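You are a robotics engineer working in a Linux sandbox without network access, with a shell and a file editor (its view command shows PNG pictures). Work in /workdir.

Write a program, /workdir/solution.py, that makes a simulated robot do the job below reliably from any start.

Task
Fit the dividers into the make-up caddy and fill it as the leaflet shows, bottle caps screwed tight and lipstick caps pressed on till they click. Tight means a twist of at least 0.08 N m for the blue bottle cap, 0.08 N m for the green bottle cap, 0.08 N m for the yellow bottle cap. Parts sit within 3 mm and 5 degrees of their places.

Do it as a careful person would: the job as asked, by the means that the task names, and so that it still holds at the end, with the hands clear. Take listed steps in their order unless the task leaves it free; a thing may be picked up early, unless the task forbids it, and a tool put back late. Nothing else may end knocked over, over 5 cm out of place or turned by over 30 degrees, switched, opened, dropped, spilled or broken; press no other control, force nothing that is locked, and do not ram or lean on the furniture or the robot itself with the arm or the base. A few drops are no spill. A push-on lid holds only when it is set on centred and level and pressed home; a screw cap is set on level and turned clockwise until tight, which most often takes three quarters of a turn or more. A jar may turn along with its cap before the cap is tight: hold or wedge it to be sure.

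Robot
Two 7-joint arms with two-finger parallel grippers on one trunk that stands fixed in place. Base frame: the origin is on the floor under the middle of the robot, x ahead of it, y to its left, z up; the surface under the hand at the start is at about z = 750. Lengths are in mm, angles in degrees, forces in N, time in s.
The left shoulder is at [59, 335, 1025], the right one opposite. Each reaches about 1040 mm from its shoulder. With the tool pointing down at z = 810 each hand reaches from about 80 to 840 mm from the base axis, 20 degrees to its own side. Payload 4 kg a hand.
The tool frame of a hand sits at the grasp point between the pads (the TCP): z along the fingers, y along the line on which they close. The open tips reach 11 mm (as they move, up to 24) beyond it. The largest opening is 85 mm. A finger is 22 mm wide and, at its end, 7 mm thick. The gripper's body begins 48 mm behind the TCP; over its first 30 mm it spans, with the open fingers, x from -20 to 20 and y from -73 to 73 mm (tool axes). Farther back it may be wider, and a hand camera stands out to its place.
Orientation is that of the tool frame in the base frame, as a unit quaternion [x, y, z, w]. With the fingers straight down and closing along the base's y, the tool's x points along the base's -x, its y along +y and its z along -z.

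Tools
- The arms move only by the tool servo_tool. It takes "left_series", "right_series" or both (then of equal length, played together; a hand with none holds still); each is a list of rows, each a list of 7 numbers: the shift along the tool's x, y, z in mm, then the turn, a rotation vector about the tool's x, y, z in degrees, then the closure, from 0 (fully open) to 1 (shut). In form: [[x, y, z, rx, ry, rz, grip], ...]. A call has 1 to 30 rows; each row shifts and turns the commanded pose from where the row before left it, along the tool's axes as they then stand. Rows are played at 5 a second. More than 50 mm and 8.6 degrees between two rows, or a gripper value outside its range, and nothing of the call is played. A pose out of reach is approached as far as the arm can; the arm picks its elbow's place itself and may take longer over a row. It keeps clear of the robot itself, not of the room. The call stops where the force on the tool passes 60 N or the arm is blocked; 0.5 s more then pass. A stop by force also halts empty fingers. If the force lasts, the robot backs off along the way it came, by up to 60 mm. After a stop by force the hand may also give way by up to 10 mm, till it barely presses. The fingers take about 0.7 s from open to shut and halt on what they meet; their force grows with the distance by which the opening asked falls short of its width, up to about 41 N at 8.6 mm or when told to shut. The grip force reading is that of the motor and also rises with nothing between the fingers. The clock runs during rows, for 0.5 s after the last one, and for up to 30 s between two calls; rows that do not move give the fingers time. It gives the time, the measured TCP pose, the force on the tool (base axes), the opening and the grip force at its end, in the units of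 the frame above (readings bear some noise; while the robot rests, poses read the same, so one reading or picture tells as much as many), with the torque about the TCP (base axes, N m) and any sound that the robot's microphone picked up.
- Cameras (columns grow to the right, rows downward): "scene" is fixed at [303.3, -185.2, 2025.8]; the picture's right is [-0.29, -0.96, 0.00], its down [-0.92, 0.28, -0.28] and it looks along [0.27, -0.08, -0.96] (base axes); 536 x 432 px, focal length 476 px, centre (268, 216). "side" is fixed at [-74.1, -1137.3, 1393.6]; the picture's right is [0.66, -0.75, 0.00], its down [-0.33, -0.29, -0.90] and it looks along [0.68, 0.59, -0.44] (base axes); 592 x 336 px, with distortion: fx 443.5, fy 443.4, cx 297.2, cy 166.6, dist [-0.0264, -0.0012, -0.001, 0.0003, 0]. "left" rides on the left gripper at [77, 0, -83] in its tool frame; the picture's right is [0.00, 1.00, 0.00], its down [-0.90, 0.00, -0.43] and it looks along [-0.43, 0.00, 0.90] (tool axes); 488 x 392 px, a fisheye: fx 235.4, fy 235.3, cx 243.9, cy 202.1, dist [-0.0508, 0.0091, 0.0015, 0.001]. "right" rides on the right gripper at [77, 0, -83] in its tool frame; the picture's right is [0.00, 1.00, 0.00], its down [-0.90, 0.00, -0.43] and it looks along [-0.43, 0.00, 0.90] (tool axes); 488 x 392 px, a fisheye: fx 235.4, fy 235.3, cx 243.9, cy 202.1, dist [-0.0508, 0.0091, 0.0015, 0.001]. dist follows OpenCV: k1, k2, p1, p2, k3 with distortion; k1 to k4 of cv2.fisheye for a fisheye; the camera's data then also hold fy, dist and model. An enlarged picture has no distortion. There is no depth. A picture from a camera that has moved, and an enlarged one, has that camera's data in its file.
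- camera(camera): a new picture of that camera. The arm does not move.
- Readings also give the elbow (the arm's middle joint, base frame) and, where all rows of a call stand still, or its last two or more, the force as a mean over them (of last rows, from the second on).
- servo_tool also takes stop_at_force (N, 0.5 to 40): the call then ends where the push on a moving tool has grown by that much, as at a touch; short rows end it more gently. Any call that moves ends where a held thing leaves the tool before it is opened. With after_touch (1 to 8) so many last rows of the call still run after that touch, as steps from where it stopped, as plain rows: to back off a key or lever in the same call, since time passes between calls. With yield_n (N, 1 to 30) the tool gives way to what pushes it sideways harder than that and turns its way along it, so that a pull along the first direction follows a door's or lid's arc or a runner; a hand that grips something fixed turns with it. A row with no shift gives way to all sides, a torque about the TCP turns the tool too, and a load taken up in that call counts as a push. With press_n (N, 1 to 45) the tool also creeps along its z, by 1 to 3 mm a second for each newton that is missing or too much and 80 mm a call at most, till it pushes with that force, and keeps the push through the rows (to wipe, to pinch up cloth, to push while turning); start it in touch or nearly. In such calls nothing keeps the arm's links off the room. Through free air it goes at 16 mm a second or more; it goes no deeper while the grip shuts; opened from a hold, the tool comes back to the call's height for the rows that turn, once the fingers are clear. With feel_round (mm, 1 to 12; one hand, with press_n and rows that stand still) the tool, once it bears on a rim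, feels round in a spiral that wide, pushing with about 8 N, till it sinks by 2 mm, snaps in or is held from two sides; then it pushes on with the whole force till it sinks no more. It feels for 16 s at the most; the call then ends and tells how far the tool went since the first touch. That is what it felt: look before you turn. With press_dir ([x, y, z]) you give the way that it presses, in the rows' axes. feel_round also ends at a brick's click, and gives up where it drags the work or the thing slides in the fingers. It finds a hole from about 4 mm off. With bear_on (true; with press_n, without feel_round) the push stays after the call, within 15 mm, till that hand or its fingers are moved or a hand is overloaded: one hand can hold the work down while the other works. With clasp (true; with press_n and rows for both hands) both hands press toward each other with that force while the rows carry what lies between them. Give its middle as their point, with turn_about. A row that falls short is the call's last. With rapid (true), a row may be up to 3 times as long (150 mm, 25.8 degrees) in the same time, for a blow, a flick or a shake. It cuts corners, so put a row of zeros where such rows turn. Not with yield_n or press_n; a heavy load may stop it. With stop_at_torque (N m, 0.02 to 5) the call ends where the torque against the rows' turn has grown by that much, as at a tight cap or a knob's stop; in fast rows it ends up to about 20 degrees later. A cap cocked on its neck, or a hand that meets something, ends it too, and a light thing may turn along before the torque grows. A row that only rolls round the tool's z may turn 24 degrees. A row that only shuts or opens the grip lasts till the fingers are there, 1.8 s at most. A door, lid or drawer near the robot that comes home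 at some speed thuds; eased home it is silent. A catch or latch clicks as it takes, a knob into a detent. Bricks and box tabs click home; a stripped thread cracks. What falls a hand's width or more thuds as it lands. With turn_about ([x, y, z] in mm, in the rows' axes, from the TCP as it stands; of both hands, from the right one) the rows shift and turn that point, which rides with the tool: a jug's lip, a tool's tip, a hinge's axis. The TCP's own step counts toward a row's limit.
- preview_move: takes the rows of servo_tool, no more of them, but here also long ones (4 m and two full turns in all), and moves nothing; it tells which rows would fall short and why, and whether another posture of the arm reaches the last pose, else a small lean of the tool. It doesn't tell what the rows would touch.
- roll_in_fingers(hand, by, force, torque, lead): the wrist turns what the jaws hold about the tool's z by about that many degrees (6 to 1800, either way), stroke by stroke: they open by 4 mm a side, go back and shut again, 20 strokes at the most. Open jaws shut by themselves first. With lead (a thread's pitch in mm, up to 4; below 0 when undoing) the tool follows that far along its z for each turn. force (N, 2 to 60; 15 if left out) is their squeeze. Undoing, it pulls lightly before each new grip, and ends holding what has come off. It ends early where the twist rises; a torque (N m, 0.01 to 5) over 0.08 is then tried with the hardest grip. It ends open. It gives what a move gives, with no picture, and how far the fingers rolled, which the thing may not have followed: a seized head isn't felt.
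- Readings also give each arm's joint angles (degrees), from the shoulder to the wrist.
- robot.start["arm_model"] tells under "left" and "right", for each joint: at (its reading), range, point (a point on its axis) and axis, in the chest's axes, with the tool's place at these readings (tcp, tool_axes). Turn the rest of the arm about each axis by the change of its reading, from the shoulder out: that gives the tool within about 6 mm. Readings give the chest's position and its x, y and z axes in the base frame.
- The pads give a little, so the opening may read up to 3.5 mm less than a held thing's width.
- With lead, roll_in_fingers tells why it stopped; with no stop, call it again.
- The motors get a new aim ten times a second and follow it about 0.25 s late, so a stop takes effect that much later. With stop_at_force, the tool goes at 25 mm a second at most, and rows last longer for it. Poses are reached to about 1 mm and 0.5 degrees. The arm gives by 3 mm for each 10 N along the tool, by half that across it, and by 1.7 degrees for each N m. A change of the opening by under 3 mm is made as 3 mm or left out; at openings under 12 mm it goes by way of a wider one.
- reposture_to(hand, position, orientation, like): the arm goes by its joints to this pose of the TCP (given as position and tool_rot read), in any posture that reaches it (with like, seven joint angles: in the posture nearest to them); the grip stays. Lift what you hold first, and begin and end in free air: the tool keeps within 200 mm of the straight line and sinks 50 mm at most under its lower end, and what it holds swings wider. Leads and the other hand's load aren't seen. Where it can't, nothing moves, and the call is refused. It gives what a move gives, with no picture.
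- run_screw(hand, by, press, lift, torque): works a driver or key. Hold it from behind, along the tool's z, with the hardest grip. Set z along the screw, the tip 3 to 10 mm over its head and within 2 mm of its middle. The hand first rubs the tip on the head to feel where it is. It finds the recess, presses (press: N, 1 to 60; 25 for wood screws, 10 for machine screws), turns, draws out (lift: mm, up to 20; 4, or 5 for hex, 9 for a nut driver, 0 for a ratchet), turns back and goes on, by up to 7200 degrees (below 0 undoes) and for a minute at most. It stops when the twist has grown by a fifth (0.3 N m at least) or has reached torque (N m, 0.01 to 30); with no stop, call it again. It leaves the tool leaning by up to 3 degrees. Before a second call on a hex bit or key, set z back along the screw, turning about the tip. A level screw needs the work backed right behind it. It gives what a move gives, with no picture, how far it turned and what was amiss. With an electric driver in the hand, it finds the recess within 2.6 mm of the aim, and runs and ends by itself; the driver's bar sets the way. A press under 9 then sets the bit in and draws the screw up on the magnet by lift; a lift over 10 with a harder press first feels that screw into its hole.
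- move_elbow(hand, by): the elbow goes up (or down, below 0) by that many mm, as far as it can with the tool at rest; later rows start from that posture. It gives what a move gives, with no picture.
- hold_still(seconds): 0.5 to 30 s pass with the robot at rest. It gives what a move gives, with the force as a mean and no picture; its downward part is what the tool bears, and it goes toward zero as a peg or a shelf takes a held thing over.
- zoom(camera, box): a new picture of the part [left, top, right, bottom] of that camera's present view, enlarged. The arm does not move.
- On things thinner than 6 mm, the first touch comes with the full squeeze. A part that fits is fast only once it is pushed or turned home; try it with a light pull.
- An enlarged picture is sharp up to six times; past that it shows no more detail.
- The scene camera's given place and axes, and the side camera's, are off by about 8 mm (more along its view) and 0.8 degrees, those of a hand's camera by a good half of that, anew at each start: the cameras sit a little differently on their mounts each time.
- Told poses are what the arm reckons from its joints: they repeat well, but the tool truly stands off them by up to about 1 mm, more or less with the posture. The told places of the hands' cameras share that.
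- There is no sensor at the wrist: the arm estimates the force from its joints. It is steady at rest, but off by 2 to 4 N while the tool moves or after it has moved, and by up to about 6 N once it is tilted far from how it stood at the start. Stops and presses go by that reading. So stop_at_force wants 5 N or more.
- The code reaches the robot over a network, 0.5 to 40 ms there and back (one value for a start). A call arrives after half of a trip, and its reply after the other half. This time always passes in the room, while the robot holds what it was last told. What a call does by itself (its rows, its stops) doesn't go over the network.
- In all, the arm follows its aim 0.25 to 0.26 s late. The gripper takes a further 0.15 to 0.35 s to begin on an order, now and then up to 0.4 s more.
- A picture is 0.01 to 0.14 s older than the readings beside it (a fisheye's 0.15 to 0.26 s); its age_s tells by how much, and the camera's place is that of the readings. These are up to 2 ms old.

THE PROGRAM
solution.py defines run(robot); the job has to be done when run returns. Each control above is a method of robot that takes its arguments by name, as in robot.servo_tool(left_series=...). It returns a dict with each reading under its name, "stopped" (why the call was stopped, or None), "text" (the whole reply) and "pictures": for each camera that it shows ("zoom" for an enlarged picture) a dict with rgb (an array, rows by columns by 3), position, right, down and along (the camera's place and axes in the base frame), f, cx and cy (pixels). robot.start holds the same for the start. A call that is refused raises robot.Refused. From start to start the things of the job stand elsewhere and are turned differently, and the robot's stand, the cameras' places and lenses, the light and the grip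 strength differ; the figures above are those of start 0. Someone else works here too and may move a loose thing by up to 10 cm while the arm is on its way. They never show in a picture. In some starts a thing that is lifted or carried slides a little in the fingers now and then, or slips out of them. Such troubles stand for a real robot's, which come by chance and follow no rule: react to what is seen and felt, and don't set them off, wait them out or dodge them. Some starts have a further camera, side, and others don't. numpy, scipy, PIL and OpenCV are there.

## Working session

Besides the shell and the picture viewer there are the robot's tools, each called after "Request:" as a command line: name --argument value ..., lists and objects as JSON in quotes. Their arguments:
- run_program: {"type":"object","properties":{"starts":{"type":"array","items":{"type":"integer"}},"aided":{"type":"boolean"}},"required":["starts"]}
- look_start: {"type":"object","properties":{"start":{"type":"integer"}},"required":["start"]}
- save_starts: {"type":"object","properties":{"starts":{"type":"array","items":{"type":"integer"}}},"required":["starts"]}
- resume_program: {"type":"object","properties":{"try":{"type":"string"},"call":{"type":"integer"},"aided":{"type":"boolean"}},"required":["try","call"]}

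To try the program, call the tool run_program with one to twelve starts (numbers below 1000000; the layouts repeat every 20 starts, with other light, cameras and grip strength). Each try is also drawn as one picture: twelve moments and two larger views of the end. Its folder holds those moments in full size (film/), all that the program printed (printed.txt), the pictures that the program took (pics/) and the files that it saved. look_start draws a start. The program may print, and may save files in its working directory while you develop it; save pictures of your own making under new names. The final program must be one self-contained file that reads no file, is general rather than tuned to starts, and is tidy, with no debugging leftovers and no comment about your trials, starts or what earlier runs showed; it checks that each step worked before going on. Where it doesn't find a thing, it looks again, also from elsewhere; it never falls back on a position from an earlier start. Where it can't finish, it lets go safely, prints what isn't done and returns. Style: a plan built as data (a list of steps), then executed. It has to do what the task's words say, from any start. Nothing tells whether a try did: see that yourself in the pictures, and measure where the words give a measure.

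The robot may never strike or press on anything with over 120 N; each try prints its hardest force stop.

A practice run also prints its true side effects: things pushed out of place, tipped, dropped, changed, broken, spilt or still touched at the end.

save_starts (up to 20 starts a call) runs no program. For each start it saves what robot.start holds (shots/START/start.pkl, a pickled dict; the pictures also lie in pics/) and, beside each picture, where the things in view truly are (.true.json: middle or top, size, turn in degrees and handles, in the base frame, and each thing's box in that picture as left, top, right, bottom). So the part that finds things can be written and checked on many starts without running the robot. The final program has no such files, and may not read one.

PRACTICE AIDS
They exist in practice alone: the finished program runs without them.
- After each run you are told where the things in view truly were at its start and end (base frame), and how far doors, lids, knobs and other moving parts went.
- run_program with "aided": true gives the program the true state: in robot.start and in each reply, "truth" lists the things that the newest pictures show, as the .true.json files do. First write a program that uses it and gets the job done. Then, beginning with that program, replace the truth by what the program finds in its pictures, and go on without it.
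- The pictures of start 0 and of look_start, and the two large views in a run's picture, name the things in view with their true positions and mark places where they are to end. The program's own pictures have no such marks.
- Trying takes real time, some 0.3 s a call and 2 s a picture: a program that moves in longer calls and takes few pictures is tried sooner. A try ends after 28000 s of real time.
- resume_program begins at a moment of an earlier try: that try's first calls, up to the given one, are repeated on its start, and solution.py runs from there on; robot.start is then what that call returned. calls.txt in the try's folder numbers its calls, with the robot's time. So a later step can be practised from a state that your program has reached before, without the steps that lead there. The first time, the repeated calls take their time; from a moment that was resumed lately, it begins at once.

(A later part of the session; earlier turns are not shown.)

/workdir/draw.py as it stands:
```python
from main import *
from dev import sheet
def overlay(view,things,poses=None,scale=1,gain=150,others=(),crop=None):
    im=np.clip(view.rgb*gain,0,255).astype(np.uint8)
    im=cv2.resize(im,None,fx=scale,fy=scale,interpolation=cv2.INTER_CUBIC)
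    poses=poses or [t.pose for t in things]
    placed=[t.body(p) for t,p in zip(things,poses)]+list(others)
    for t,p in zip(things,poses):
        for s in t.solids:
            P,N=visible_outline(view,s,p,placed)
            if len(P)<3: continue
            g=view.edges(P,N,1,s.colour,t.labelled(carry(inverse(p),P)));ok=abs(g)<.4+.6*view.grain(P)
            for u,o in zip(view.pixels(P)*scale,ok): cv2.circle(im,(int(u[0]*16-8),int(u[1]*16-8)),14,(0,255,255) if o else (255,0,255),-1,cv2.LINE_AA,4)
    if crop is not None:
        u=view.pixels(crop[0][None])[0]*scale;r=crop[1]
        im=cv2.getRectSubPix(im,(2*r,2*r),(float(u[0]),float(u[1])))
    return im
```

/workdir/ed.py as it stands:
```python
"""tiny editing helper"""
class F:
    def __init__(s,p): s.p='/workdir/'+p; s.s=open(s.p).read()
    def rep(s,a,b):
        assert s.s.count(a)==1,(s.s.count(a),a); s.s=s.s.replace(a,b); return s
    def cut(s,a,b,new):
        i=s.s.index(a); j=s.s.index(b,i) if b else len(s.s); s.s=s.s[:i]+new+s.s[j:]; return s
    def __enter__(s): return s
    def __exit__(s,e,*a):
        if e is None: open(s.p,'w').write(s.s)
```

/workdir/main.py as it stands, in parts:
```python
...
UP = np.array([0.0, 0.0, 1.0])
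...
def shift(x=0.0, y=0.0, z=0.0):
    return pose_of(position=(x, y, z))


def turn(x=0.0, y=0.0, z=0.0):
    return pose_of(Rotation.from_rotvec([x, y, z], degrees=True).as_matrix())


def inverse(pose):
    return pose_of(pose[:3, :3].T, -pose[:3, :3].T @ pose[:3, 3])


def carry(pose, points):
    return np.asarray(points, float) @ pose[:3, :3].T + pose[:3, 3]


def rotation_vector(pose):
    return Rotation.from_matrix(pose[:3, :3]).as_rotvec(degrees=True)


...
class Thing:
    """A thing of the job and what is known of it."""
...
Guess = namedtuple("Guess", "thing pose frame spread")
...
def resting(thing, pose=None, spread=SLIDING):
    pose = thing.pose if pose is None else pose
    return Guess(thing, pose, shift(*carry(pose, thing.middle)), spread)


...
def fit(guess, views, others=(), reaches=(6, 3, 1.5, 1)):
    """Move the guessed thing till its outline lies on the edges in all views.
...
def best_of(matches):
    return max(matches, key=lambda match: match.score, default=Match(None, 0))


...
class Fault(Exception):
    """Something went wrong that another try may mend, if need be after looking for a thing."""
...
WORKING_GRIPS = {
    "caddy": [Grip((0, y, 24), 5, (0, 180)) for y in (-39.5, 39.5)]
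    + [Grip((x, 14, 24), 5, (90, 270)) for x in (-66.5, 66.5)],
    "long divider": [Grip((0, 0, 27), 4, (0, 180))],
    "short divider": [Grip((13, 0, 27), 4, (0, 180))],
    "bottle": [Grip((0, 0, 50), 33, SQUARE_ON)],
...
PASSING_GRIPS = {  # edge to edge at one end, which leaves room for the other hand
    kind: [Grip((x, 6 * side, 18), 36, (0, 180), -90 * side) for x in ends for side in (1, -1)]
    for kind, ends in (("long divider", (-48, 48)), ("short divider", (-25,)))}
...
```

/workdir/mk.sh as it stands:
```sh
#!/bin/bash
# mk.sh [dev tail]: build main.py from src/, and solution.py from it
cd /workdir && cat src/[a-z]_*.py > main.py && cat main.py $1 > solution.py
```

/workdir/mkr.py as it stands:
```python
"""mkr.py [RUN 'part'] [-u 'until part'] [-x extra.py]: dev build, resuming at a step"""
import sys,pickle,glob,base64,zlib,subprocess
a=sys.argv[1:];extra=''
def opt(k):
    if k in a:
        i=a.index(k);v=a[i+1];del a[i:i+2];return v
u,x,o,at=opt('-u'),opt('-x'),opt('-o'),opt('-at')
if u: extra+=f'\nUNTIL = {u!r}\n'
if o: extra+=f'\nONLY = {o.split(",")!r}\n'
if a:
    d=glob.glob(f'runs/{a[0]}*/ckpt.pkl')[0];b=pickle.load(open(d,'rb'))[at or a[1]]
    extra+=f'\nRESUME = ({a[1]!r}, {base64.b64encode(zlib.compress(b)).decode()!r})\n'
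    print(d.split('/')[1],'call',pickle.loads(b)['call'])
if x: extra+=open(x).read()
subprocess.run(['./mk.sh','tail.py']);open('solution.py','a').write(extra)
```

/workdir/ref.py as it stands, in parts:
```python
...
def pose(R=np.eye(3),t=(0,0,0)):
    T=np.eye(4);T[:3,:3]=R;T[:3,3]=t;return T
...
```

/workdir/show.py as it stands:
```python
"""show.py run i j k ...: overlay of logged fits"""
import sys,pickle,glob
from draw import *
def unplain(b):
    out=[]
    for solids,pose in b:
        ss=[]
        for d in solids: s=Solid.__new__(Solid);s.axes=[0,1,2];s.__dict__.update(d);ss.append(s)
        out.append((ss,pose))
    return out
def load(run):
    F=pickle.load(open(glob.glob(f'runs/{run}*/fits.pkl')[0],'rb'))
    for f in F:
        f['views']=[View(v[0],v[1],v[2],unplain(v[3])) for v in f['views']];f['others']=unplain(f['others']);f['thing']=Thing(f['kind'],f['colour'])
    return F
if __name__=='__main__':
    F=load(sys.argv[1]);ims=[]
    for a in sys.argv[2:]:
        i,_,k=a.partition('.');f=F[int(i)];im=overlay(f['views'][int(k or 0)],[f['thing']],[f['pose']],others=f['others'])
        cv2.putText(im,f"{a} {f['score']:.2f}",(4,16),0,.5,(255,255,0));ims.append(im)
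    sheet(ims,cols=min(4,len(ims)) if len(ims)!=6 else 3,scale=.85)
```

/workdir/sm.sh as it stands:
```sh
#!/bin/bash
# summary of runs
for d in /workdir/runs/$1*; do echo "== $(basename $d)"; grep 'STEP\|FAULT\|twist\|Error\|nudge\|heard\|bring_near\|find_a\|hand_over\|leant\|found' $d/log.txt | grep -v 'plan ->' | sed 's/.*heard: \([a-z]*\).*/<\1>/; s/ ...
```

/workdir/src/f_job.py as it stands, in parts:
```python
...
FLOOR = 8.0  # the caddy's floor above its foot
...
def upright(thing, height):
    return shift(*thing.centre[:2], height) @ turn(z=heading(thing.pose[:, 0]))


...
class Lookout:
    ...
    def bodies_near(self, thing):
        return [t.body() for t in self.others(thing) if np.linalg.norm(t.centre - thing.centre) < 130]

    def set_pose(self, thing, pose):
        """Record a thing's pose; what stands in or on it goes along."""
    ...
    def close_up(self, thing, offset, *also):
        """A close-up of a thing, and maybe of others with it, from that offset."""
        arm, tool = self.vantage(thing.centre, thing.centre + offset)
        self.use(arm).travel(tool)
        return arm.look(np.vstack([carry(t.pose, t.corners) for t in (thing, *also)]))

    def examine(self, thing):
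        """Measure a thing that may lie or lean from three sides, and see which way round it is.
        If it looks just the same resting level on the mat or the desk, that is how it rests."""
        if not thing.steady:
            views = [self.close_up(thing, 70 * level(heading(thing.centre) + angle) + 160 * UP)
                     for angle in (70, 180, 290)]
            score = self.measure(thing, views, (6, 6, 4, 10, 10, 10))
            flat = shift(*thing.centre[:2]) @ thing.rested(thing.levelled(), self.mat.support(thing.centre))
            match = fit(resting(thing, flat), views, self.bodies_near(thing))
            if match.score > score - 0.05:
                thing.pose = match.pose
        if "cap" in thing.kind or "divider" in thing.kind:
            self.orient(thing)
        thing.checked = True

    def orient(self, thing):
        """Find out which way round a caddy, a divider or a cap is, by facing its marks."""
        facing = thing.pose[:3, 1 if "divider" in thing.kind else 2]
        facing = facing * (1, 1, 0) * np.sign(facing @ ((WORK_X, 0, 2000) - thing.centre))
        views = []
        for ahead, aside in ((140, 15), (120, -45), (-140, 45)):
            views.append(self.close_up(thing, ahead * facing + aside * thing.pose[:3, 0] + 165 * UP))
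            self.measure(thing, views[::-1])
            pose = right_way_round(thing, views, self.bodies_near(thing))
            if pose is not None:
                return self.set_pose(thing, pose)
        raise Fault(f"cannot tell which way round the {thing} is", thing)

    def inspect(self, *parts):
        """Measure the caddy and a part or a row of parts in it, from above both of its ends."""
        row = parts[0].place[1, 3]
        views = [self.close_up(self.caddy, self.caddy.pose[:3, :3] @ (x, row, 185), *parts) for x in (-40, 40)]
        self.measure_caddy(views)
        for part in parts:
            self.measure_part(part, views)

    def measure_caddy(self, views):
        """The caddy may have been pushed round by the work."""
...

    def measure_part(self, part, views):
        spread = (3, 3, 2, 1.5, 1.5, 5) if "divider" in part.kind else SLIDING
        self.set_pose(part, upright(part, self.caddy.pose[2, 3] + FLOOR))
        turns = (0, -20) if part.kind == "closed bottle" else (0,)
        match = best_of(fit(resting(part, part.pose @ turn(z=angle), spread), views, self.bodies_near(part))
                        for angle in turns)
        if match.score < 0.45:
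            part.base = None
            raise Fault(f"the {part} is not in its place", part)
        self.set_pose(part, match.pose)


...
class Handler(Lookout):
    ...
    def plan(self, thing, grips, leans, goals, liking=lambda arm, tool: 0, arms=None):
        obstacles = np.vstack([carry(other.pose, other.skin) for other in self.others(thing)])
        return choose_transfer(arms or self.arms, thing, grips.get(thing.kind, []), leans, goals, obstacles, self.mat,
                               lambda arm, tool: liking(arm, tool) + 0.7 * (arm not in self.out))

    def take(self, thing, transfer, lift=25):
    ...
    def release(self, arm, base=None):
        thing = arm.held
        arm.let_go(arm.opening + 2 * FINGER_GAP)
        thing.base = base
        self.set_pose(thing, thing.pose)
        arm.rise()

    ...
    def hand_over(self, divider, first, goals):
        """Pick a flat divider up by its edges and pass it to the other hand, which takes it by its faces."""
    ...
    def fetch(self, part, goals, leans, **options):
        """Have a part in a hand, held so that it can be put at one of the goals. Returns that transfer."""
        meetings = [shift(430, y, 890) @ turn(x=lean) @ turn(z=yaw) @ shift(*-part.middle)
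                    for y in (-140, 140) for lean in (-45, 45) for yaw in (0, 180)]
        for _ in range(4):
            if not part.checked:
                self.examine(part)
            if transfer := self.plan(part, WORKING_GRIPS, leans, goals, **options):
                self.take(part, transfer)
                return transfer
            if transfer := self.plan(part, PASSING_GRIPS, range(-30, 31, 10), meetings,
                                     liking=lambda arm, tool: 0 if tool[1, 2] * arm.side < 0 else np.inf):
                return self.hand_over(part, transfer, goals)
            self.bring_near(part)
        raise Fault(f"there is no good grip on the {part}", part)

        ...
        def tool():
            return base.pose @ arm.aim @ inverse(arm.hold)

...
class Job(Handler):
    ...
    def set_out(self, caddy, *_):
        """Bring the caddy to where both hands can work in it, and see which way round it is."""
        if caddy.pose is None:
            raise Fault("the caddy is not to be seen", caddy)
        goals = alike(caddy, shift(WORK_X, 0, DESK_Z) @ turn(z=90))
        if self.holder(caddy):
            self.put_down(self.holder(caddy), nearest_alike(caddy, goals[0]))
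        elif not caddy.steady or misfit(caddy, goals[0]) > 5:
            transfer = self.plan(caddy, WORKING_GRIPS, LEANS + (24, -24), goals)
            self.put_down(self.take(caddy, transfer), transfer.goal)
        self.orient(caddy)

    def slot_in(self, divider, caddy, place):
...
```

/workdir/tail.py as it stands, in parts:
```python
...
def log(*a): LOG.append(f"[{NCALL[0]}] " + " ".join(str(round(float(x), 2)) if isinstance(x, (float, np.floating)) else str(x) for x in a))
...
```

```bash
cd /workdir && python3 show.py 027 42.0 42.1 43.0 43.1 43.2 45 && grep 'fit .* pink' runs/027_start5/log.txt | grep 'views 2' | cut -c1-200 | head
```

```text
[128] fit 15 pink long divider views 2 score 0.96 moved [0.3 1.2 1.8] [ 0.2 -0.8  0.2] at [360.2   0.5 777.8] err [0.2 0.5 1.8] yaw 0.03 tilt 0.86 0
[195] fit 42 pink short divider views 2 score 0.83 moved [ 0.2 -2.2  0.3] [-7.  -0.1 -0.2] at [365.6  18.  776.3] err [-0.4 -2.   0.3] yaw -0.51 tilt 6.99 0
[212] fit 46 pink short divider views 2 score 0.64 moved [ 1.1 -0.  -0. ] [ 0.   0.  -0.1] at [363.6  20.2 776.1] err [-2.4  0.2  0.1] yaw -0.13 tilt 0.33 0
[281] fit 49 pink short divider views 2 score 0.86 moved [-0.3 -1.8 -0.4] [-5.4 -0.2 -0.2] at [365.7  18.8 775.6] err [-0.3 -1.2 -0.4] yaw -0.63 tilt 5.36 0
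[298] fit 53 pink short divider views 2 score 0.53 moved [-1.7 -0.2 -0. ] [0. 0. 0.] at [365.5  19.8 776.3] err [-0.5 -0.2  0.3] yaw -0.27 tilt 0.22 0
[367] fit 56 pink short divider views 2 score 0.82 moved [-0.4 -1.7 -0.4] [-5.4 -0.2  0. ] at [365.8  18.9 775.6] err [-0.2 -1.1 -0.4] yaw -0.66 tilt 5.37 0
[384] fit 60 pink short divider views 2 score 0.61 moved [-1.5 -0.1 -0. ] [ 0.  0. -0.] at [365.9  20.3 776.1] err [-0.1  0.3  0.1] yaw -0.31 tilt 0.22 0
[453] fit 63 pink short divider views 2 score 0.86 moved [-0.2 -1.3 -0.5] [-5.3 -0.3 -0.2] at [365.8  18.8 775.5] err [-0.2 -1.2 -0.5] yaw -0.55 tilt 5.33 0
[470] fit 67 pink short divider views 2 score 0.56 moved [ 1.3  0.2 -0. ] [0. 0. 0.] at [364.3  20.7 775.9] err [-1.7  0.7 -0.1] yaw -0.23 tilt 0.2 0
[539] fit 70 pink short divider views 2 score 0.79 moved [ 0.7 -1.5 -0.6] [-5.3 -0.2 -0.4] at [365.7  19.  775.4] err [-0.3 -1.  -0.6] yaw -0.63 tilt 5.34 0
```

View /workdir/v/m.png

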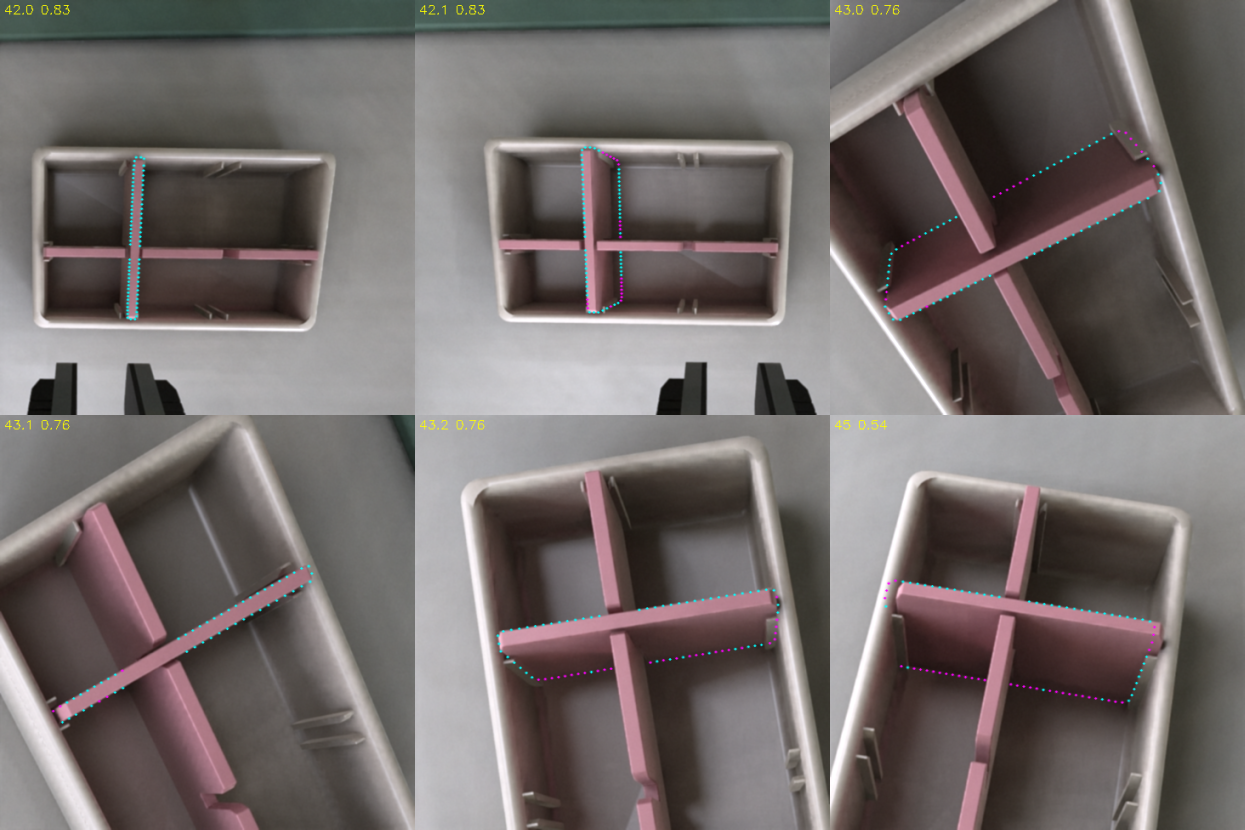

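```bash
cd /workdir && cat > e1.py <<'EOF'
from ed import F
with F('src/f_job.py') as f:
    f.cut('''        if "cap" in thing.kind or "divider" in thing.kind:
            self.orient''','''    def orient(''','''        thing.checked = self.orient(thing) if "cap" in thing.kind or "divider" in thing.kind else True

''')
    f.rep('''"""Find out which way round a caddy, a divider or a cap is, by facing its marks."""''','''"""Find out which way round a caddy, a divider or a cap is, by facing its marks. Returns whether they show."""''')
    f.rep('''                return self.set_pose(thing, pose)
        raise Fault(f"cannot tell which way round the {thing} is", thing)
''','''                self.set_pose(thing, pose)
                return True
        return False
''')
    f.rep('''        self.orient(caddy)
''','''        if not self.orient(caddy):
            raise Fault("cannot tell which way round the caddy is", caddy)
''')
    f.cut("    def inspect(self","        self.measure_caddy(views)",'''    def inspect(self, *parts):
        """Measure the caddy and a part or a row of parts in it, from above on two sides."""
        middle = (np.mean([part.centre for part in parts], 0) - self.caddy.centre) * (1, 1, 0)
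        side = self.caddy.pose[:3, 1 if parts[0].kind == "long divider" else 0]
        views = [self.close_up(self.caddy, middle + aside * side + 185 * UP, *parts) for aside in (-45, 45)]
''')
    f.cut("    def measure_part(self","        if match.score < 0.45",'''    def measure_part(self, part, views):
        """Of a divider only the top edge stands out in the caddy; a bottle may have turned with its cap."""
        self.set_pose(part, upright(part, self.caddy.pose[2, 3] + FLOOR))
        if "divider" in part.kind:
            top = Thing(part.kind, part.colour)
            top.solids[0].clear_above = 30
            guesses = [Guess(top, part.pose, part.pose @ shift(z=36), (1, 2, 3, 0.01, 1.5, 3))]
        else:
            guesses = [resting(part, part.pose @ turn(z=a)) for a in ((0, -20) if part.kind == "closed bottle" else [0])]
        match = best_of(fit(guess, views, self.bodies_near(part)) for guess in guesses)
''')
    f.rep('''        thing.base = base
        self.set_pose(thing, thing.pose)
''','''        thing.base, thing.checked = base, base is not None
        self.set_pose(thing, thing.pose)
''')
    f.rep('''            if transfer := self.plan(part, WORKING_GRIPS, leans, goals, **options):
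                self.take(part, transfer)
                return transfer
            if transfer := self.plan(part, PASSING_GRIPS, range(-30, 31, 10), meetings,
                                     liking=lambda arm, tool: 0 if tool[1, 2] * arm.side < 0 else np.inf):
                return self.hand_over(part, transfer, goals)
''','''            if part.checked:
                if transfer := self.plan(part, WORKING_GRIPS, leans, goals, **options):
                    self.take(part, transfer)
                    return transfer
                if transfer := self.plan(part, PASSING_GRIPS, range(-30, 31, 10), meetings,
                                         liking=lambda arm, tool: 0 if tool[1, 2] * arm.side < 0 else np.inf):
                    return self.hand_over(part, transfer, goals)
''')
EOF
python3 e1.py && ./mk.sh && cat > t7.py <<'EOF'
from show import *
np.set_printoptions(precision=1,suppress=True)
F=load('027')
for i in (15,42,49,56,63,70):
    f=F[i];t=f['thing'];p=f['guess'][0];t.solids[0].clear_above=30
    m=fit(Guess(t,p,p@shift(z=36),(1,2,3,.01,1.5,3)),f['views'],f['others'])
    print(i,round(m.score,2),carry(m.pose,t.middle)-f['truth']['centre'],rotation_vector(inverse(p)@m.pose))
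EOF
python3 t7.py
```

```text
15 0.95 [-0.1  0.4  2. ] [0.  0.5 0.2]
42 0.96 [-0.5  0.2  0. ] [-0.   0.2 -0. ]
49 0.97 [-0.3  0.5 -0.5] [-0.   0.2  0. ]
56 0.96 [-0.3  0.6 -0.4] [0.  0.1 0.2]
63 0.95 [-0.3  0.5 -0.4] [ 0.   0.3 -0.1]
70 0.96 [-0.4  0.7 -0.6] [-0.   0.1 -0.2]
```

```bash
cd /workdir && python3 mkr.py && python3 -c "import ast;ast.parse(open('solution.py').read())"
```

```text
(no output)
```

Request:
run_program --starts '[2,3,4]' --aided true

```text
start 2: the program ran to its end; ended at 1352 s after 948 calls; force stops 0; side effects: none; picture: runs/028_start2/film.png
truly, at the start (base frame, mm): cream make-up caddy middle [551.0, 0.0, 775.0], turned 133.0 degrees; long pink divider middle [693.0, 282.0, 780.0], turned -87.0 degrees; short pink divider middle [695.0, 234.0, 780.0], turned -87.0 degrees; short pink divider middle [698.0, 186.0, 780.0], turned -87.0 degrees; red lipstick middle [577.0, 156.0, 791.0], turned 76.0 degrees; orange lipstick middle [626.0, 207.0, 791.0], turned -155.0 degrees; purple lipstick middle [524.0, 303.0, 791.0], turned -10.0 degrees; blue lotion bottle middle [666.0, -139.0, 792.0], turned 37.0 degrees; green lotion bottle middle [771.0, -167.0, 792.0], turned 152.0 degrees; yellow lotion bottle middle [772.0, 143.0, 792.0], turned -134.0 degrees; red lipstick cap middle [798.0, -338.0, 773.0], turned -176.0 degrees; orange lipstick cap middle [700.0, -197.0, 773.0], turned 36.0 degrees; purple lipstick cap middle [727.0, -271.0, 773.0], turned 9.0 degrees; blue bottle cap middle [514.0, -281.0, 766.0], turned 130.0 degrees; green bottle cap middle [523.0, -163.0, 766.0], turned -106.0 degrees; yellow bottle cap middle [510.0, -213.0, 766.0], turned 163.0 degrees
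truly, at the end (base frame, mm): cream make-up caddy middle [367.0, 3.0, 769.0], turned -91.0 degrees; long pink divider middle [362.0, 3.0, 776.0], turned 179.0 degrees; short pink divider middle [366.0, -18.0, 776.0], turned -91.0 degrees; short pink divider middle [367.0, 26.0, 776.0], turned -91.0 degrees; red lipstick middle [346.0, 48.0, 793.0], turned -178.0 degrees; orange lipstick middle [345.0, 3.0, 793.0], turned -39.0 degrees; purple lipstick middle [345.0, -40.0, 793.0], turned 100.0 degrees; blue lotion bottle middle [384.0, 47.0, 794.0], turned 90.0 degrees; green lotion bottle middle [384.0, 3.0, 794.0], turned -1.0 degrees; yellow lotion bottle middle [384.0, -42.0, 794.0], turned -91.0 degrees; red lipstick cap middle [346.0, 48.0, 818.0], turned 47.0 degrees; orange lipstick cap middle [345.0, 3.0, 818.0], turned 12.0 degrees; purple lipstick cap middle [345.0, -40.0, 818.0], turned -3.0 degrees; blue bottle cap middle [384.0, 47.0, 830.0], turned -87.0 degrees; green bottle cap middle [384.0, 3.0, 830.0], turned 15.0 degrees; yellow bottle cap middle [384.0, -42.0, 830.0], turned -70.0 degrees
blue bottle: the blue bottle has slipped from the fingers
green bottle cap: the green bottle cap is not where it was
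red lipstick cap: the red lipstick cap has slipped from the fingers
The caddy is filled.

start 3: the program ran to its end; ended at 2142 s after 1469 calls; force stops 0; side effects: none; picture: runs/028_start3/film.png
truly, at the start (base frame, mm): cream make-up caddy middle [606.0, -26.0, 775.0], turned -87.0 degrees; long pink divider middle [688.0, 271.0, 780.0], turned -87.0 degrees; short pink divider middle [690.0, 223.0, 780.0], turned -87.0 degrees; short pink divider middle [692.0, 175.0, 780.0], turned -87.0 degrees; red lipstick middle [613.0, 88.0, 791.0], turned 90.0 degrees; orange lipstick middle [761.0, 173.0, 791.0], turned -129.0 degrees; purple lipstick middle [512.0, 160.0, 791.0], turned -177.0 degrees; blue lotion bottle middle [693.0, 7.0, 792.0], turned 40.0 degrees; green lotion bottle middle [751.0, -4.0, 792.0], turned -179.0 degrees; yellow lotion bottle middle [509.0, -126.0, 792.0], turned -89.0 degrees; red lipstick cap middle [508.0, -57.0, 773.0], turned 111.0 degrees; orange lipstick cap middle [719.0, -332.0, 773.0], turned -152.0 degrees; purple lipstick cap middle [634.0, -199.0, 773.0], turned 174.0 degrees; blue bottle cap middle [558.0, -185.0, 766.0], turned -66.0 degrees; green bottle cap middle [568.0, 81.0, 766.0], turned -109.0 degrees; yellow bottle cap middle [487.0, -14.0, 766.0], turned -103.0 degrees
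truly, at the end (base frame, mm): cream make-up caddy middle [367.0, -1.0, 769.0], turned -91.0 degrees; long pink divider middle [362.0, 0.0, 776.0], turned 179.0 degrees; short pink divider middle [366.0, -22.0, 776.0], turned -91.0 degrees; short pink divider middle [367.0, 22.0, 776.0], turned -91.0 degrees; red lipstick middle [346.0, 45.0, 793.0], turned 49.0 degrees; orange lipstick middle [345.0, -1.0, 793.0], turned -111.0 degrees; purple lipstick middle [349.0, -47.0, 795.0], turned 167.0 degrees; blue lotion bottle middle [386.0, 43.0, 794.0], turned 89.0 degrees; green lotion bottle middle [384.0, -1.0, 794.0], turned -91.0 degrees; yellow lotion bottle middle [382.0, -46.0, 794.0], turned 0.0 degrees; red lipstick cap middle [346.0, 45.0, 818.0], turned 134.0 degrees; orange lipstick cap middle [345.0, -1.0, 818.0], turned -160.0 degrees; purple lipstick cap middle [364.0, -171.0, 767.0], turned -108.0 degrees; blue bottle cap middle [386.0, 43.0, 830.0], turned 118.0 degrees; green bottle cap middle [384.0, -1.0, 830.0], turned -26.0 degrees; yellow bottle cap middle [382.0, -46.0, 830.0], turned -21.0 degrees
purple lipstick cap: the purple lipstick cap does not go on
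purple lipstick cap: the purple lipstick is not where it was
purple lipstick: the purple lipstick is not in its place
purple lipstick: the purple lipstick is not where it was
purple lipstick: the purple lipstick is not in its place
purple lipstick: the purple lipstick is not where it was
purple lipstick: the purple lipstick is not where it was
purple lipstick: the purple lipstick is not where it was
purple lipstick: the purple lipstick is not in its place
purple lipstick: the purple lipstick is not where it was
purple lipstick: the purple lipstick is not where it was
purple lipstick: the purple lipstick is not in its place
Not done: purple lipstick, purple lipstick cap, all parts

start 4: the program ran to its end; ended at 1292 s after 909 calls; force stops 0; side effects: none; picture: runs/028_start4/film.png
truly, at the start (base frame, mm): cream make-up caddy middle [644.0, -97.0, 775.0], turned 12.0 degrees; long pink divider middle [714.0, 240.0, 780.0], turned -90.0 degrees; short pink divider middle [714.0, 192.0, 780.0], turned -90.0 degrees; short pink divider middle [714.0, 144.0, 780.0], turned -90.0 degrees; red lipstick middle [504.0, 45.0, 791.0], turned 77.0 degrees; orange lipstick middle [508.0, 170.0, 791.0], turned 18.0 degrees; purple lipstick middle [525.0, -43.0, 791.0], turned 24.0 degrees; blue lotion bottle middle [620.0, -220.0, 792.0], turned 73.0 degrees; green lotion bottle middle [780.0, -273.0, 792.0], turned -5.0 degrees; yellow lotion bottle middle [680.0, 66.0, 792.0], turned -109.0 degrees; red lipstick cap middle [732.0, -311.0, 773.0], turned -84.0 degrees; orange lipstick cap middle [826.0, -344.0, 767.0], turned -86.0 degrees; purple lipstick cap middle [645.0, -340.0, 773.0], turned 147.0 degrees; blue bottle cap middle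 [737.0, 31.0, 766.0], turned -169.0 degrees; green bottle cap middle [787.0, 158.0, 766.0], turned 11.0 degrees; yellow bottle cap middle [531.0, -283.0, 766.0], turned -31.0 degrees
truly, at the end (base frame, mm): cream make-up caddy middle [372.0, -3.0, 769.0], turned 82.0 degrees; long pink divider middle [377.0, -4.0, 776.0], turned 172.0 degrees; short pink divider middle [369.0, -25.0, 776.0], turned 82.0 degrees; short pink divider middle [375.0, 18.0, 776.0], turned 82.0 degrees; red lipstick middle [388.0, -51.0, 793.0], turned 81.0 degrees; orange lipstick middle [394.0, -5.0, 793.0], turned 35.0 degrees; purple lipstick middle [401.0, 38.0, 793.0], turned 28.0 degrees; blue lotion bottle middle [349.0, -45.0, 794.0], turned 172.0 degrees; green lotion bottle middle [356.0, -1.0, 794.0], turned 81.0 degrees; yellow lotion bottle middle [361.0, 43.0, 794.0], turned -98.0 degrees; red lipstick cap middle [388.0, -51.0, 818.0], turned -92.0 degrees; orange lipstick cap middle [394.0, -5.0, 818.0], turned 79.0 degrees; purple lipstick cap middle [401.0, 38.0, 818.0], turned 173.0 degrees; blue bottle cap middle [349.0, -45.0, 830.0], turned 62.0 degrees; green bottle cap middle [356.0, -1.0, 830.0], turned 103.0 degrees; yellow bottle cap middle [361.0, 43.0, 830.0], turned 84.0 degrees
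second short divider: the pink short divider has shifted in the fingers
The caddy is filled.
```

```bash
cd /workdir && ./sm.sh 028 | cut -c1-2600; cat > lx.sh <<'EOF'
#!/bin/bash
# lx.sh RUN FROM TO [width]: log lines of calls FROM..TO
awk -v a=$2 -v b=$3 '{n=substr($1,2)+0} n>=a&&n<=b' /workdir/runs/$1*/log.txt | sed "s/ t [0-9.]* / /; s/j7.*E \[[^]]*\]//; s/'stop_at_force'/saf/; s/  */ /g; s/ cpu [0-9]*//" | awk '/ fit /{k=$1; if(k==last && ++c>2){held=$0; next} if(k!=last)c=0; last=k} {if(held){print "   ..."; held=""} print}' | cut -c1-${4:-190} | head -${5:-80}
EOF
chmod +x lx.sh
```

```text
== 028_start2
[0] the cameras [8] the desk find_all [34] caddy [52] longD [83] first shortD [113] second shortD [144] blueB [153] FAULT blueB has slipped from the fingers find_again {0 0.94 [ 665.1 -141.5  791.8] tilt 0.49 | [666, -141, 792], 0} [165] blueB+ [201] greenB bring_near [244] yellowB bring_near [296] blueB cap ~-0.06 ~-0.1 ~0.16 ~.. ~0.28 ~0.06 ~0.14 ~0.12 ~0.05 ~0.26 [411] blueB++ nudge [436] greenB cap [443] FAULT greenB cap is not where it was find_again {1 0.99 [ 562.9 -112.   766.1] tilt 1.65 | [563, -112, 766], 0} [455] greenB cap+ ~0.05 ~-0.17 ~.. ~-0.1 ~.. ~0.21 ~0.25 ~.. ~0.1 ~0.32 [570] greenB+ nudge [594] yellowB cap ~.. ~0.18 ~0.48 [670] yellowB+ nudge [694] redL [722] orangeL [750] purpleL [778] redL cap bring_near <thud> [800] FAULT redL cap has slipped from the fingers find_again {2 0.93 [ 707.7 -332.8  767.3] tilt 91.17 | [708, -334, 767], 88} [812] redL cap+ bring_near <snap> [864] redL+ [870] orangeL cap <snap> [896] orangeL+ [902] purpleL cap <snap> [929] purpleL+ [935] all parts 
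== 028_start3
[0] the cameras [8] the desk find_all [34] caddy [52] longD [83] first shortD [113] second shortD [144] blueB [173] greenB bring_near [216] yellowB [245] blueB cap ~.. ~0.2 ~0.11 ~0.18 ~0.15 ~0.23 [346] blueB+ nudge [370] greenB cap ~.. ~0.22 ~0.15 ~0.2 ~0.12 ~0.3 [479] greenB+ nudge [503] yellowB cap ~.. ~0.2 ~0.25 ~0.07 ~0.1 ~0.32 [601] yellowB+ nudge [626] redL [654] orangeL [692] purpleL [719] redL cap <snap> [746] redL+ nudge [770] orangeL cap <snap> [797] orangeL+ [803] purpleL cap [832] FAULT purpleL cap does not go on [834] purpleL cap+ [838] FAULT purpleL is not where it was find_again {0 0.76 [367.3  -1.2 773. ] tilt 0.01 | [367, -1, 769], 0} [849] purpleL+ [855] FAULT purpleL is not in its place find_again {1 0.39 [369.4 -51.7 775.2] tilt 120.9 | [349, -47, 795], 14} find_all [906] found 2 wood full rack score 0.47 at [690.4 222.3 776.2] tilt 0.38 true None {3 0.33 [368.  -47.4 772.4] tilt 133.7 | [349, -47, 795], 14} {4 0.45 [368.4 -56.3 778.2] tilt 120.61 | [349, -47, 795], 14} [915] purpleL++ [924] FAULT purpleL is not where it was find_again {5 0.4 [367.4 -43.8 780. ] tilt 146.09 | [349, -47, 795], 14} find_all [976] found 6 wood full rack score 0.42 at [690.3 222.6 776.5] tilt 0.53 true None {7 0.28 [349.4 -47.9 800.7] tilt 4.38 | [349, -47, 795], 14} {8 0.37 [349.7 -47.6 794. ] tilt 9.32 | [349, -47, 795], 14} [985] purpleL+++ [991] FAULT purpleL is not in its place find_again {9 0.42 [365.6 -35.  772.9] tilt 125.21 | [349, -47, 795], 14} find_all [1042] found 10 wood full rack score 0.41 at [690.2 222.4 776.7] tilt 0.3 true None {11 0.34 [366.7 -36.3 775.7] tilt 125.02 | [349, -47, 795], 14} {12 0.36 [372.8 -44.  788.5] tilt 95.43 | [349, -47, 795], 14} [1051] purpleL++++ [1060] FAULT purpleL is not where it was find_again {13 0.3 [349.2 -49.1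 794.6] tilt 11.79 | [349, -47, 795], 14} find_all [1112] found 14 wood full rack score 0.42 at [690.2 222.3 776.5] tilt 0.49 true None {15 0.29 [366.9 -61.1 783.9] tilt 109.37 | [349, -47, 795], 14} {16 0.39 [367.5 -35.  783.8] tilt 110.14 | [349, -47, 795], 14} [1121] purpleL+++++ [1130] FAULT purpleL is not where it was find_again {17 0.39 [372.6 -48.4 788.3] tilt 98.42 | [349, -47, 795], 14} find_all [1182] found 18 wood full rack score 0.44 at [690.2 222.4 776.2] tilt 0.25 true None {19 0.42 [367.4 -56.8 774.9] tilt 127.12 | [349, -47, 795], 14} {20 0.48 [370.4 -53.5 785.2] tilt 100.62 | [349, -47, 795], 14} [1191] purpleL++++++ [1200] FAULT purpleL is not where it was find_again {21 0.34 [350.6 -47.2 799.2] tilt 5.23 | [349, -47, 795], 14} find_all [1251] found 22 wood full rack score 0.44 at
== 028_start4
[0] the cameras [8] the desk find_all [34] caddy [52] longD [83] first shortD [113] second shortD [134] FAULT pink shortD has shifted in the fingers find_again {0 0.93 [357.4 179.8 768.1] tilt 0.45 | [358, 180, 768], 0} [151] second shortD+ [192] blueB [221] greenB [257] yellowB [285] blueB cap bring_near ~.. ~0.1 ~.. ~0.35 ~0.31 [375] blueB+ nudge [400] greenB cap bring_near ~.. ~0.11 ~0.12 ~0.46 [507] greenB+ nudge [531] yellowB cap ~.. ~0.29 ~0.26 ~0.29 [633] yellowB+ nudge [657] redL nudge [704] orangeL [734] purpleL [762] redL cap <snap> [790] redL+ [796] orangeL cap bring_near <snap> [838] orangeL+ nudge [862] purpleL cap <snap> [890] purpleL+ [896] all parts 
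```

```bash
cd /workdir && ./lx.sh 028_start3 803 840; echo; ./lx.sh 028_start4 113 135
```

```text
[803] fit 174 cream caddy views 2 score 0.92 moved [-0. -0.5 0. ] [-0. -0. -0.] at [366.6 -1.3 769. ] err [-0.4 -0.3 0. ] yaw -0.16 tilt 0.01 0
[803] fit 175 orange closed lipstick views 2 score 0.75 moved [ 0.1 0.7 -0. ] [-0. -0. 1.8] at [344.5 -1.1 793.5] err [-0.5 -0.1 0.5] yaw tilt 0.0 0
[803] STEP purple lipstick cap
[803] examine purple lipstick cap
[803] orient purple lipstick cap
[804] r 10 [ 599.1 -180.5 874.1] F [-2. -0.3 -1. ] Mz 0.14 w 34.3 0.1 
[806] fit 176 purple lipstick cap views 1 score 1.0 moved [-0.2 0.6 -0. ] [ 0. 0. -0.7] at [ 633.4 -199.1 773.5] err [-0.6 -0.1 0.5] yaw tilt 0.0 0
[806] marks 9 purple lipstick cap [0.15, 0.069] tilt 0.0 true 0
[806] plan purple lipstick cap
[806] plan -> ('right', 'lean', 0, 'twist', -38, -47)
[806] take purple lipstick cap
[807] r 1 [ 599.1 -180.7 874.4] F [-2. -0.2 -1.2] Mz 0.12 w 34.3 0.1 
[808] r 8 [ 633.6 -198.8 824.3] F [-1.9 -0.3 1.6] Mz 0.13 w 34.3 0.1 
[810] fit 177 purple lipstick cap views 1 score 1.0 moved [ 0.4 0.2 -0. ] [ 0. 0. -0.7] at [ 633.7 -198.9 773.5] err [-0.3 0.1 0.5] yaw tilt 0.0 0
[811] r 2 [ 633.5 -198.8 824.2] F [-2.5 -0.4 1.4] Mz 0.14 w 34.3 0.1 
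[812] r 6 {saf: 10} [ 633.3 -199.1 796.9] F [-0.4 -1.7 3.2] Mz 0.1 w 34.3 0.1 
[813] r 1 [ 633.2 -199.1 797. ] F [-0.2 -1.6 3.1] Mz 0.11 w 22.3 31.7 
[814] r 5 [ 633.3 -199.5 822.4] F [-1.4 -0.6 -1.2] Mz -0.07 w 22.3 32.4 
[815] r 19 [289.6 -42.4 891. ] F [ 0.1 -1.1 1.5] Mz 0.05 w 22.3 32.0 
[817] fit 178 purple lipstick cap views 1 score 0.83 moved [-0.2 -0.1 0.1] [ 0.1 -0.2 -0. ] at [289.6 -42.5 867.3] err [-0.4 -0.5 0.3] yaw tilt 0.69 1
[817] fit 179 purple lipstick cap views 1 score 0.83 moved [-0.3 -0.1 0.1] [ 0.1 -0.2 0. ] at [289.6 -42.5 867.3] err [-0.4 -0.5 0.3] yaw tilt 0.67 1
[817] fit 180 purple lipstick cap views 1 score 0.83 moved [ 0.7 -0.1 -0.9] [0.1 8.4 0. ] at [290.3 -42.5 868.3] err [ 0.3 -0.5 1.3] yaw tilt 2.09 1
   ...
[818] fit 194 purple lipstick views 1 score 0.71 moved [ 0.5 -0.1 -0. ] [-0. 0. 1.3] at [344.6 -46. 793.5] err [-0.4 -1. 0.5] yaw tilt 0.0 0
[819] r 5 [344.5 -45.2 882. ] F [-1.1 -0.8 1.4] Mz 0.14 w 22.3 32.1 
[821] fit 195 purple lipstick cap views 1 score 0.7 moved [-0. 0.1 0.1] [ 0. -0.1 -0. ] at [344.6 -45.1 858.5] err [-0.4 -0.1 -0.5] yaw tilt 0.16 0
[821] fit 196 purple lipstick cap views 1 score 0.67 moved [-0. 0. 0.1] [ 0. -0.3 -0. ] at [344.6 -45.1 858.5] err [-0.4 -0.1 -0.5] yaw tilt 0.05 0
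[821] fit 197 purple lipstick cap views 1 score 0.65 moved [ 0.7 -0.1 -0.9] [0.2 3. 0. ] at [344.5 -44.9 859.6] err [-0.5 0.1 0.6] yaw tilt 6.74 0
   ...
[822] r 6 [288. -46.2 888.6] F [-0.6 -1.4 -1.2] Mz 0.2 w 22.3 32.5 
[824] fit 211 purple lipstick cap views 1 score 0.79 moved [-0. 0.1 -0. ] [-0.1 -0.2 -0. ] at [292.8 -46.1 867.1] err [-2.2 -0.1 1.1] yaw tilt 0.39 19
[824] fit 212 purple lipstick cap views 1 score 0.69 moved [ 1.2 0.1 -1.6] [-0.2 -1.8 -0.1] at [293.3 -46.1 869. ] err [-1.7 -0.1 3. ] yaw tilt 1.96 19
[824] fit 213 purple lipstick cap views 1 score 0.66 moved [-0.2 -0.1 -1. ] [0.2 2.6 0.1] at [291.6 -45.8 868. ] err [-3.4 0.2 2. ] yaw tilt 7.49 19
   ...
[825] fit 227 purple lipstick views 1 score 1.0 moved [ 0.2 0.2 -0. ] [0. 0. 0.1] at [344.8 -45.8 793.5] err [-0.2 -0.8 0.5] yaw tilt 0.0 0
[826] r 5 [339.1 -45.6 879.3] F [-0.7 -2.5 0.5] Mz 0.33 w 22.3 32.2 
[828] fit 228 purple lipstick cap views 1 score 0.78 moved [ 0. -0.1 -0. ] [ 0.1 -0.1 0. ] at [344.1 -45.4 858.1] err [-2.9 -0.4 0.1] yaw tilt 0.17 19
[828] fit 229 purple lipstick cap views 1 score 0.79 moved [ 0.1 -0.1 -0.6] [ 0. -3.5 0. ] at [343.6 -45.4 858.7] err [-3.4 -0.4 0.7] yaw tilt 3.24 19
[828] fit 230 purple lipstick cap views 1 score 0.75 moved [-0.7 -0.1 -1. ] [-0.1 -0.6 -0. ] at [342. -45.4 859. ] err [-5. -0.4 1. ] yaw tilt 10.35 19
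   ...
[829] fit 244 purple lipstick views 2 score 0.74 moved [ 0.1 -0.5 -0. ] [-0. 0. -0.5] at [344.9 -46.3 793.5] err [-0.1 -1.3 0.5] yaw tilt 0.0 0
[830] r 2 [340.1 -45.9 874.7] F [-1.1 -1.1 -0.6] Mz 0.21 w 22.3 32.0 
[831] r 10 {saf: 10} [340.7 -45.3 870.7] F [-2.1 -3. 2.7] Mz 0.18 w 22.3 32.3 stopped in row 4 (right hand): touch
[832] r 5 {'press_n': 10, 'feel_round': 3} [347.4 -46.4 858.8] F [-3.5 -1.5 1.3] Mz 0.1 w 22.3 32.2 the right tool went since the first touch: [5.7, -0.6, -11.5] | stopped in row 5 (right ha
[832] FAULT the purple lipstick cap does not go on
[834] r 4 [346.9 -46.6 888.5] F [-1. -1.3 -1.1] Mz 0.16 w 22.3 32.5 
[834] STEP purple lipstick cap+
[835] r 3 [288.3 -45.5 889.3] F [-1.1 -1.8 -0.2] Mz 0.12 w 22.3 32.3 
[837] fit 245 purple lipstick cap views 1 score 0.71 moved [-0.1 0. -0.2] [0.1 0. 0. ] at [293.2 -45.4 868. ] err [-1.8 -0.4 1. ] yaw tilt 0.39 14
[837] fit 246 purple lipstick cap views 1 score 0.65 moved [-0.1 0. -0.7] [-0.1 -2.5 -0. ] at [292.8 -45.4 868.5] err [-2.2 -0.4 1.5] yaw tilt 2.7 14
[837] fit 247 purple lipstick cap views 1 score 0.7 moved [ 0.9 -0.1 -1.8] [0. 6.9 0. ] at [293.3 -45.3 869.9] err [-1.7 -0.3 2.9] yaw tilt 3.37 14
   ...
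[838] fit 261 purple lipstick views 1 score 0.33 moved [ 1.5 -1.5 -0. ] [-0. 0. 1.2] at [346.4 -47.8 793.5] err [-2.6 -0.8 -1.5] yaw tilt 0.0 14
[838] FAULT the purple lipstick is not where it was
[840] r 2 [288.6 -45.5 889.3] F [-0.9 -1.7 -0.4] Mz 0.11 w 22.3 32.2 
[840] find_again cream caddy

[113] fit 47 cream caddy views 2 score 0.93 moved [-0.2 -0.4 -0. ] [-0. -0. -0.] at [364.8 -0.6 769. ] err [-0.2 -0.6 0. ] yaw 0.04 tilt 0.0 0
[113] fit 48 pink short divider views 2 score 0.96 moved [ 0. -0.2 1.3] [ 0. -0.5 -0.2] at [364.6 -22.2 777.3] err [ 0.6 -0.2 1.3] yaw -0.33 tilt 0.49 0
[113] STEP second short divider
[113] examine pink short divider
[113] orient pink short divider
[114] l 14 [370.3 339.4 932. ] F [ 0.9 -1.8 1.3] Mz -0.02 w 16.1 0.0 
[115] r 14 [697.8 9.3 871.3] F [-0.4 -0.8 0.3] Mz -0.28 w 16.8 0.0 
[117] fit 49 pink short divider views 1 score 1.0 moved [ 0.3 0.7 -0. ] [0. 0. 0.2] at [713.5 144.6 780. ] err [-0.5 0.6 -0. ] yaw 0.04 tilt 0.0 0
[117] marks 3 pink short divider [0.008, 0.246, 0.007, 0.008] tilt 0.0 true 0
[117] plan pink short divider
[117] plan -> ('left', 'lean', 0, 'twist', 16, -133)
[117] take pink short divider
[118] r 16 [ 368.5 -339.4 929. ] F [ 0.1 0.4 -0.5] Mz 0.08 w 16.8 0.1 
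[119] l 1 [370.6 339.4 931.7] F [ 1.1 -0.2 2. ] Mz 0.01 w 16.1 0.0 
[120] l 16 [726.6 144.9 831.3] F [ 0.2 -0.4 1. ] Mz 0.0 w 16.1 0.0 
[122] fit 50 pink short divider views 1 score 1.0 moved [-0.4 -0.8 0. ] [-0. 0. 0.1] at [713.2 143.9 780. ] err [-0.8 -0.1 -0. ] yaw 0.1 tilt 0.0 0
[123] l 2 [726.7 143.9 832.8] F [ 0.3 -0.6 0.7] Mz 0.09 w 16.1 0.1 
[124] l 6 {saf: 10} [725.3 143.9 804. ] F [ 1. -2.3 2.1] Mz 0.03 w 16.1 0.0 
[125] l 1 [725.4 143.9 804.3] F [ 1.6 -2.9 1.5] Mz 0.05 w 3.9 31.5 
[126] l 5 [725.8 144. 829.4] F [ 1.1 -0.3 1.5] Mz 0.0 w 3.9 31.1 
[127] l 28 [408.3 19.1 891.7] F [ 0.3 -0.3 1.2] Mz 0.08 w 3.9 30.8 
[128] l 2 [406.9 21.6 892.7] F [ 0.3 -0.7 1.7] Mz 0.02 w 3.9 31.1 
[130] fit 51 pink short divider views 1 score 1.0 moved [ 0.2 -0. -0.1] [-0. -0.1 -0.1] at [419. 21.6 868.5] err [-0. -0.4 0.5] yaw -0.02 tilt 0.23 0
[131] fit 52 cream caddy views 1 score 0.96 moved [-0.2 0.4 0. ] [ 0. -0. -0.] at [364.6 -0.2 769. ] err [-0.4 -0.2 0. ] yaw 0.03 tilt 0.0 0
[132] l 7 [352.6 22. 844. ] F [-0.8 -1.4 3.2] Mz 0.07 w 3.9 30.5 
[134] fit 53 pink short divider views 1 score 0.35 moved [-0. -0.1 0. ] [-0. 0. 0.] at [364.6 21.8 819.8] err [ 0.6 -0.2 1.8] yaw -0.05 tilt 0.21 3
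[134] fit 54 pink short divider views 1 score 0.44 moved [ 0.9 -0. 1. ] [-0. 2.6 -0. ] at [363.3 21.9 818.3] err [-0.7 -0.1 0.3] yaw -0.03 tilt 2.72 3
[134] fit 55 pink short divider views 1 score 0.29 moved [-0.1 -0.1 0.5] [-0.1 1.1 0.2] at [365.7 21.7 821.2] err [ 1.7 -0.3 3.2] yaw -0.21 tilt 8.72 3
   ...
[134] FAULT the pink short divider has shifted in the fingers
```

```bash
cd /workdir && python3 show.py 028_start3 178 195 211 228 245 261 && cp v/m.png v/m1.png && grep -E 'fit (21[1-9]|22[0-6]) ' runs/028_start3/log.txt | cut -c1-170
```

```text
[824] fit 211 purple lipstick cap views 1 score 0.79 moved [-0.   0.1 -0. ] [-0.1 -0.2 -0. ] at [292.8 -46.1 867.1] err [-2.2 -0.1  1.1] yaw  tilt 0.39 19
[824] fit 212 purple lipstick cap views 1 score 0.69 moved [ 1.2  0.1 -1.6] [-0.2 -1.8 -0.1] at [293.3 -46.1 869. ] err [-1.7 -0.1  3. ] yaw  tilt 1.96 19
[824] fit 213 purple lipstick cap views 1 score 0.66 moved [-0.2 -0.1 -1. ] [0.2 2.6 0.1] at [291.6 -45.8 868. ] err [-3.4  0.2  2. ] yaw  tilt 7.49 19
[824] fit 214 purple lipstick cap views 1 score 0.8 moved [ 2.   0.1 -0.6] [ 0.1  6.3 -0. ] at [296.3 -46.  868.4] err [ 1.3 -0.   2.4] yaw  tilt 16.24 19
[824] fit 215 purple lipstick cap views 1 score 0.62 moved [-1.3  0.1 -2.3] [0.  0.9 0. ] at [288.9 -46.  869.3] err [-6.1  0.   3.3] yaw  tilt 19.18 19
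[824] fit 216 purple lipstick cap views 1 score 0.76 moved [0.5 0.1 1.1] [ 0.1 -1.7 -0. ] at [295.7 -46.1 866.3] err [ 0.7 -0.1  0.3] yaw  tilt 18.24 19
[824] fit 217 purple lipstick cap views 1 score 0.69 moved [-1.1  0.2 -2.3] [-0.1  3.2 -0. ] at [291.7 -46.1 862.9] err [-3.3 -0.1 -3.1] yaw  tilt 3.08 19
[824] fit 218 purple lipstick cap views 1 score 0.58 moved [-0.3  0.1 -4.6] [ 0.   6.7 -0. ] at [291.4 -46.  865.3] err [-3.6 -0.  -0.7] yaw  tilt 3.42 19
[824] fit 219 purple lipstick cap views 1 score 0.76 moved [ 0.8  0.2 -4. ] [-0.   9.4 -0. ] at [295.4 -46.2 865.3] err [ 0.4 -0.2 -0.7] yaw  tilt 19.29 19
[824] fit 220 purple lipstick cap views 1 score 0.31 moved [ 0.5 -0.  -1.3] [-0.   0.7 -0. ] at [291.  -45.9 863. ] err [-4.   0.1 -3. ] yaw  tilt 19.44 19
[824] fit 221 purple lipstick cap views 1 score 0.77 moved [-0.2  0.2 -1.9] [-0.  2. -0.] at [294.6 -46.2 863.1] err [-0.4 -0.2 -2.9] yaw  tilt 21.9 19
[824] fit 222 purple lipstick cap views 1 score 0.62 moved [-3.3  0.1 -4.1] [-0.2  5.  -0.1] at [290.  -46.1 857.9] err [-5.  -0.1 -8.1] yaw  tilt 4.87 19
[824] fit 223 purple lipstick cap views 1 score 0.58 moved [-1.   0.1 -1. ] [-0.2  5.1 -0.1] at [292.1 -46.2 855.7] err [ -2.9  -0.2 -10.3] yaw  tilt 5.0 19
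[824] fit 224 purple lipstick cap views 1 score 0.77 moved [-0.8  0.2 -7.8] [-0.1 12.2 -0. ] at [294.5 -46.2 862.8] err [-0.5 -0.2 -3.2] yaw  tilt 22.09 19
[824] fit 225 purple lipstick cap views 1 score 0.41 moved [-0.4 -0.3  0.3] [ 0.1 -1.3  0. ] at [290.1 -45.6 855.2] err [ -4.9   0.4 -10.8] yaw  tilt 21.39 19
[824] fit 226 purple lipstick cap views 1 score 0.73 moved [-1.   0.3 -5.7] [ 0.  5. -0.] at [293.8 -46.3 860.6] err [-1.2 -0.3 -5.4] yaw  tilt 24.86 19
```

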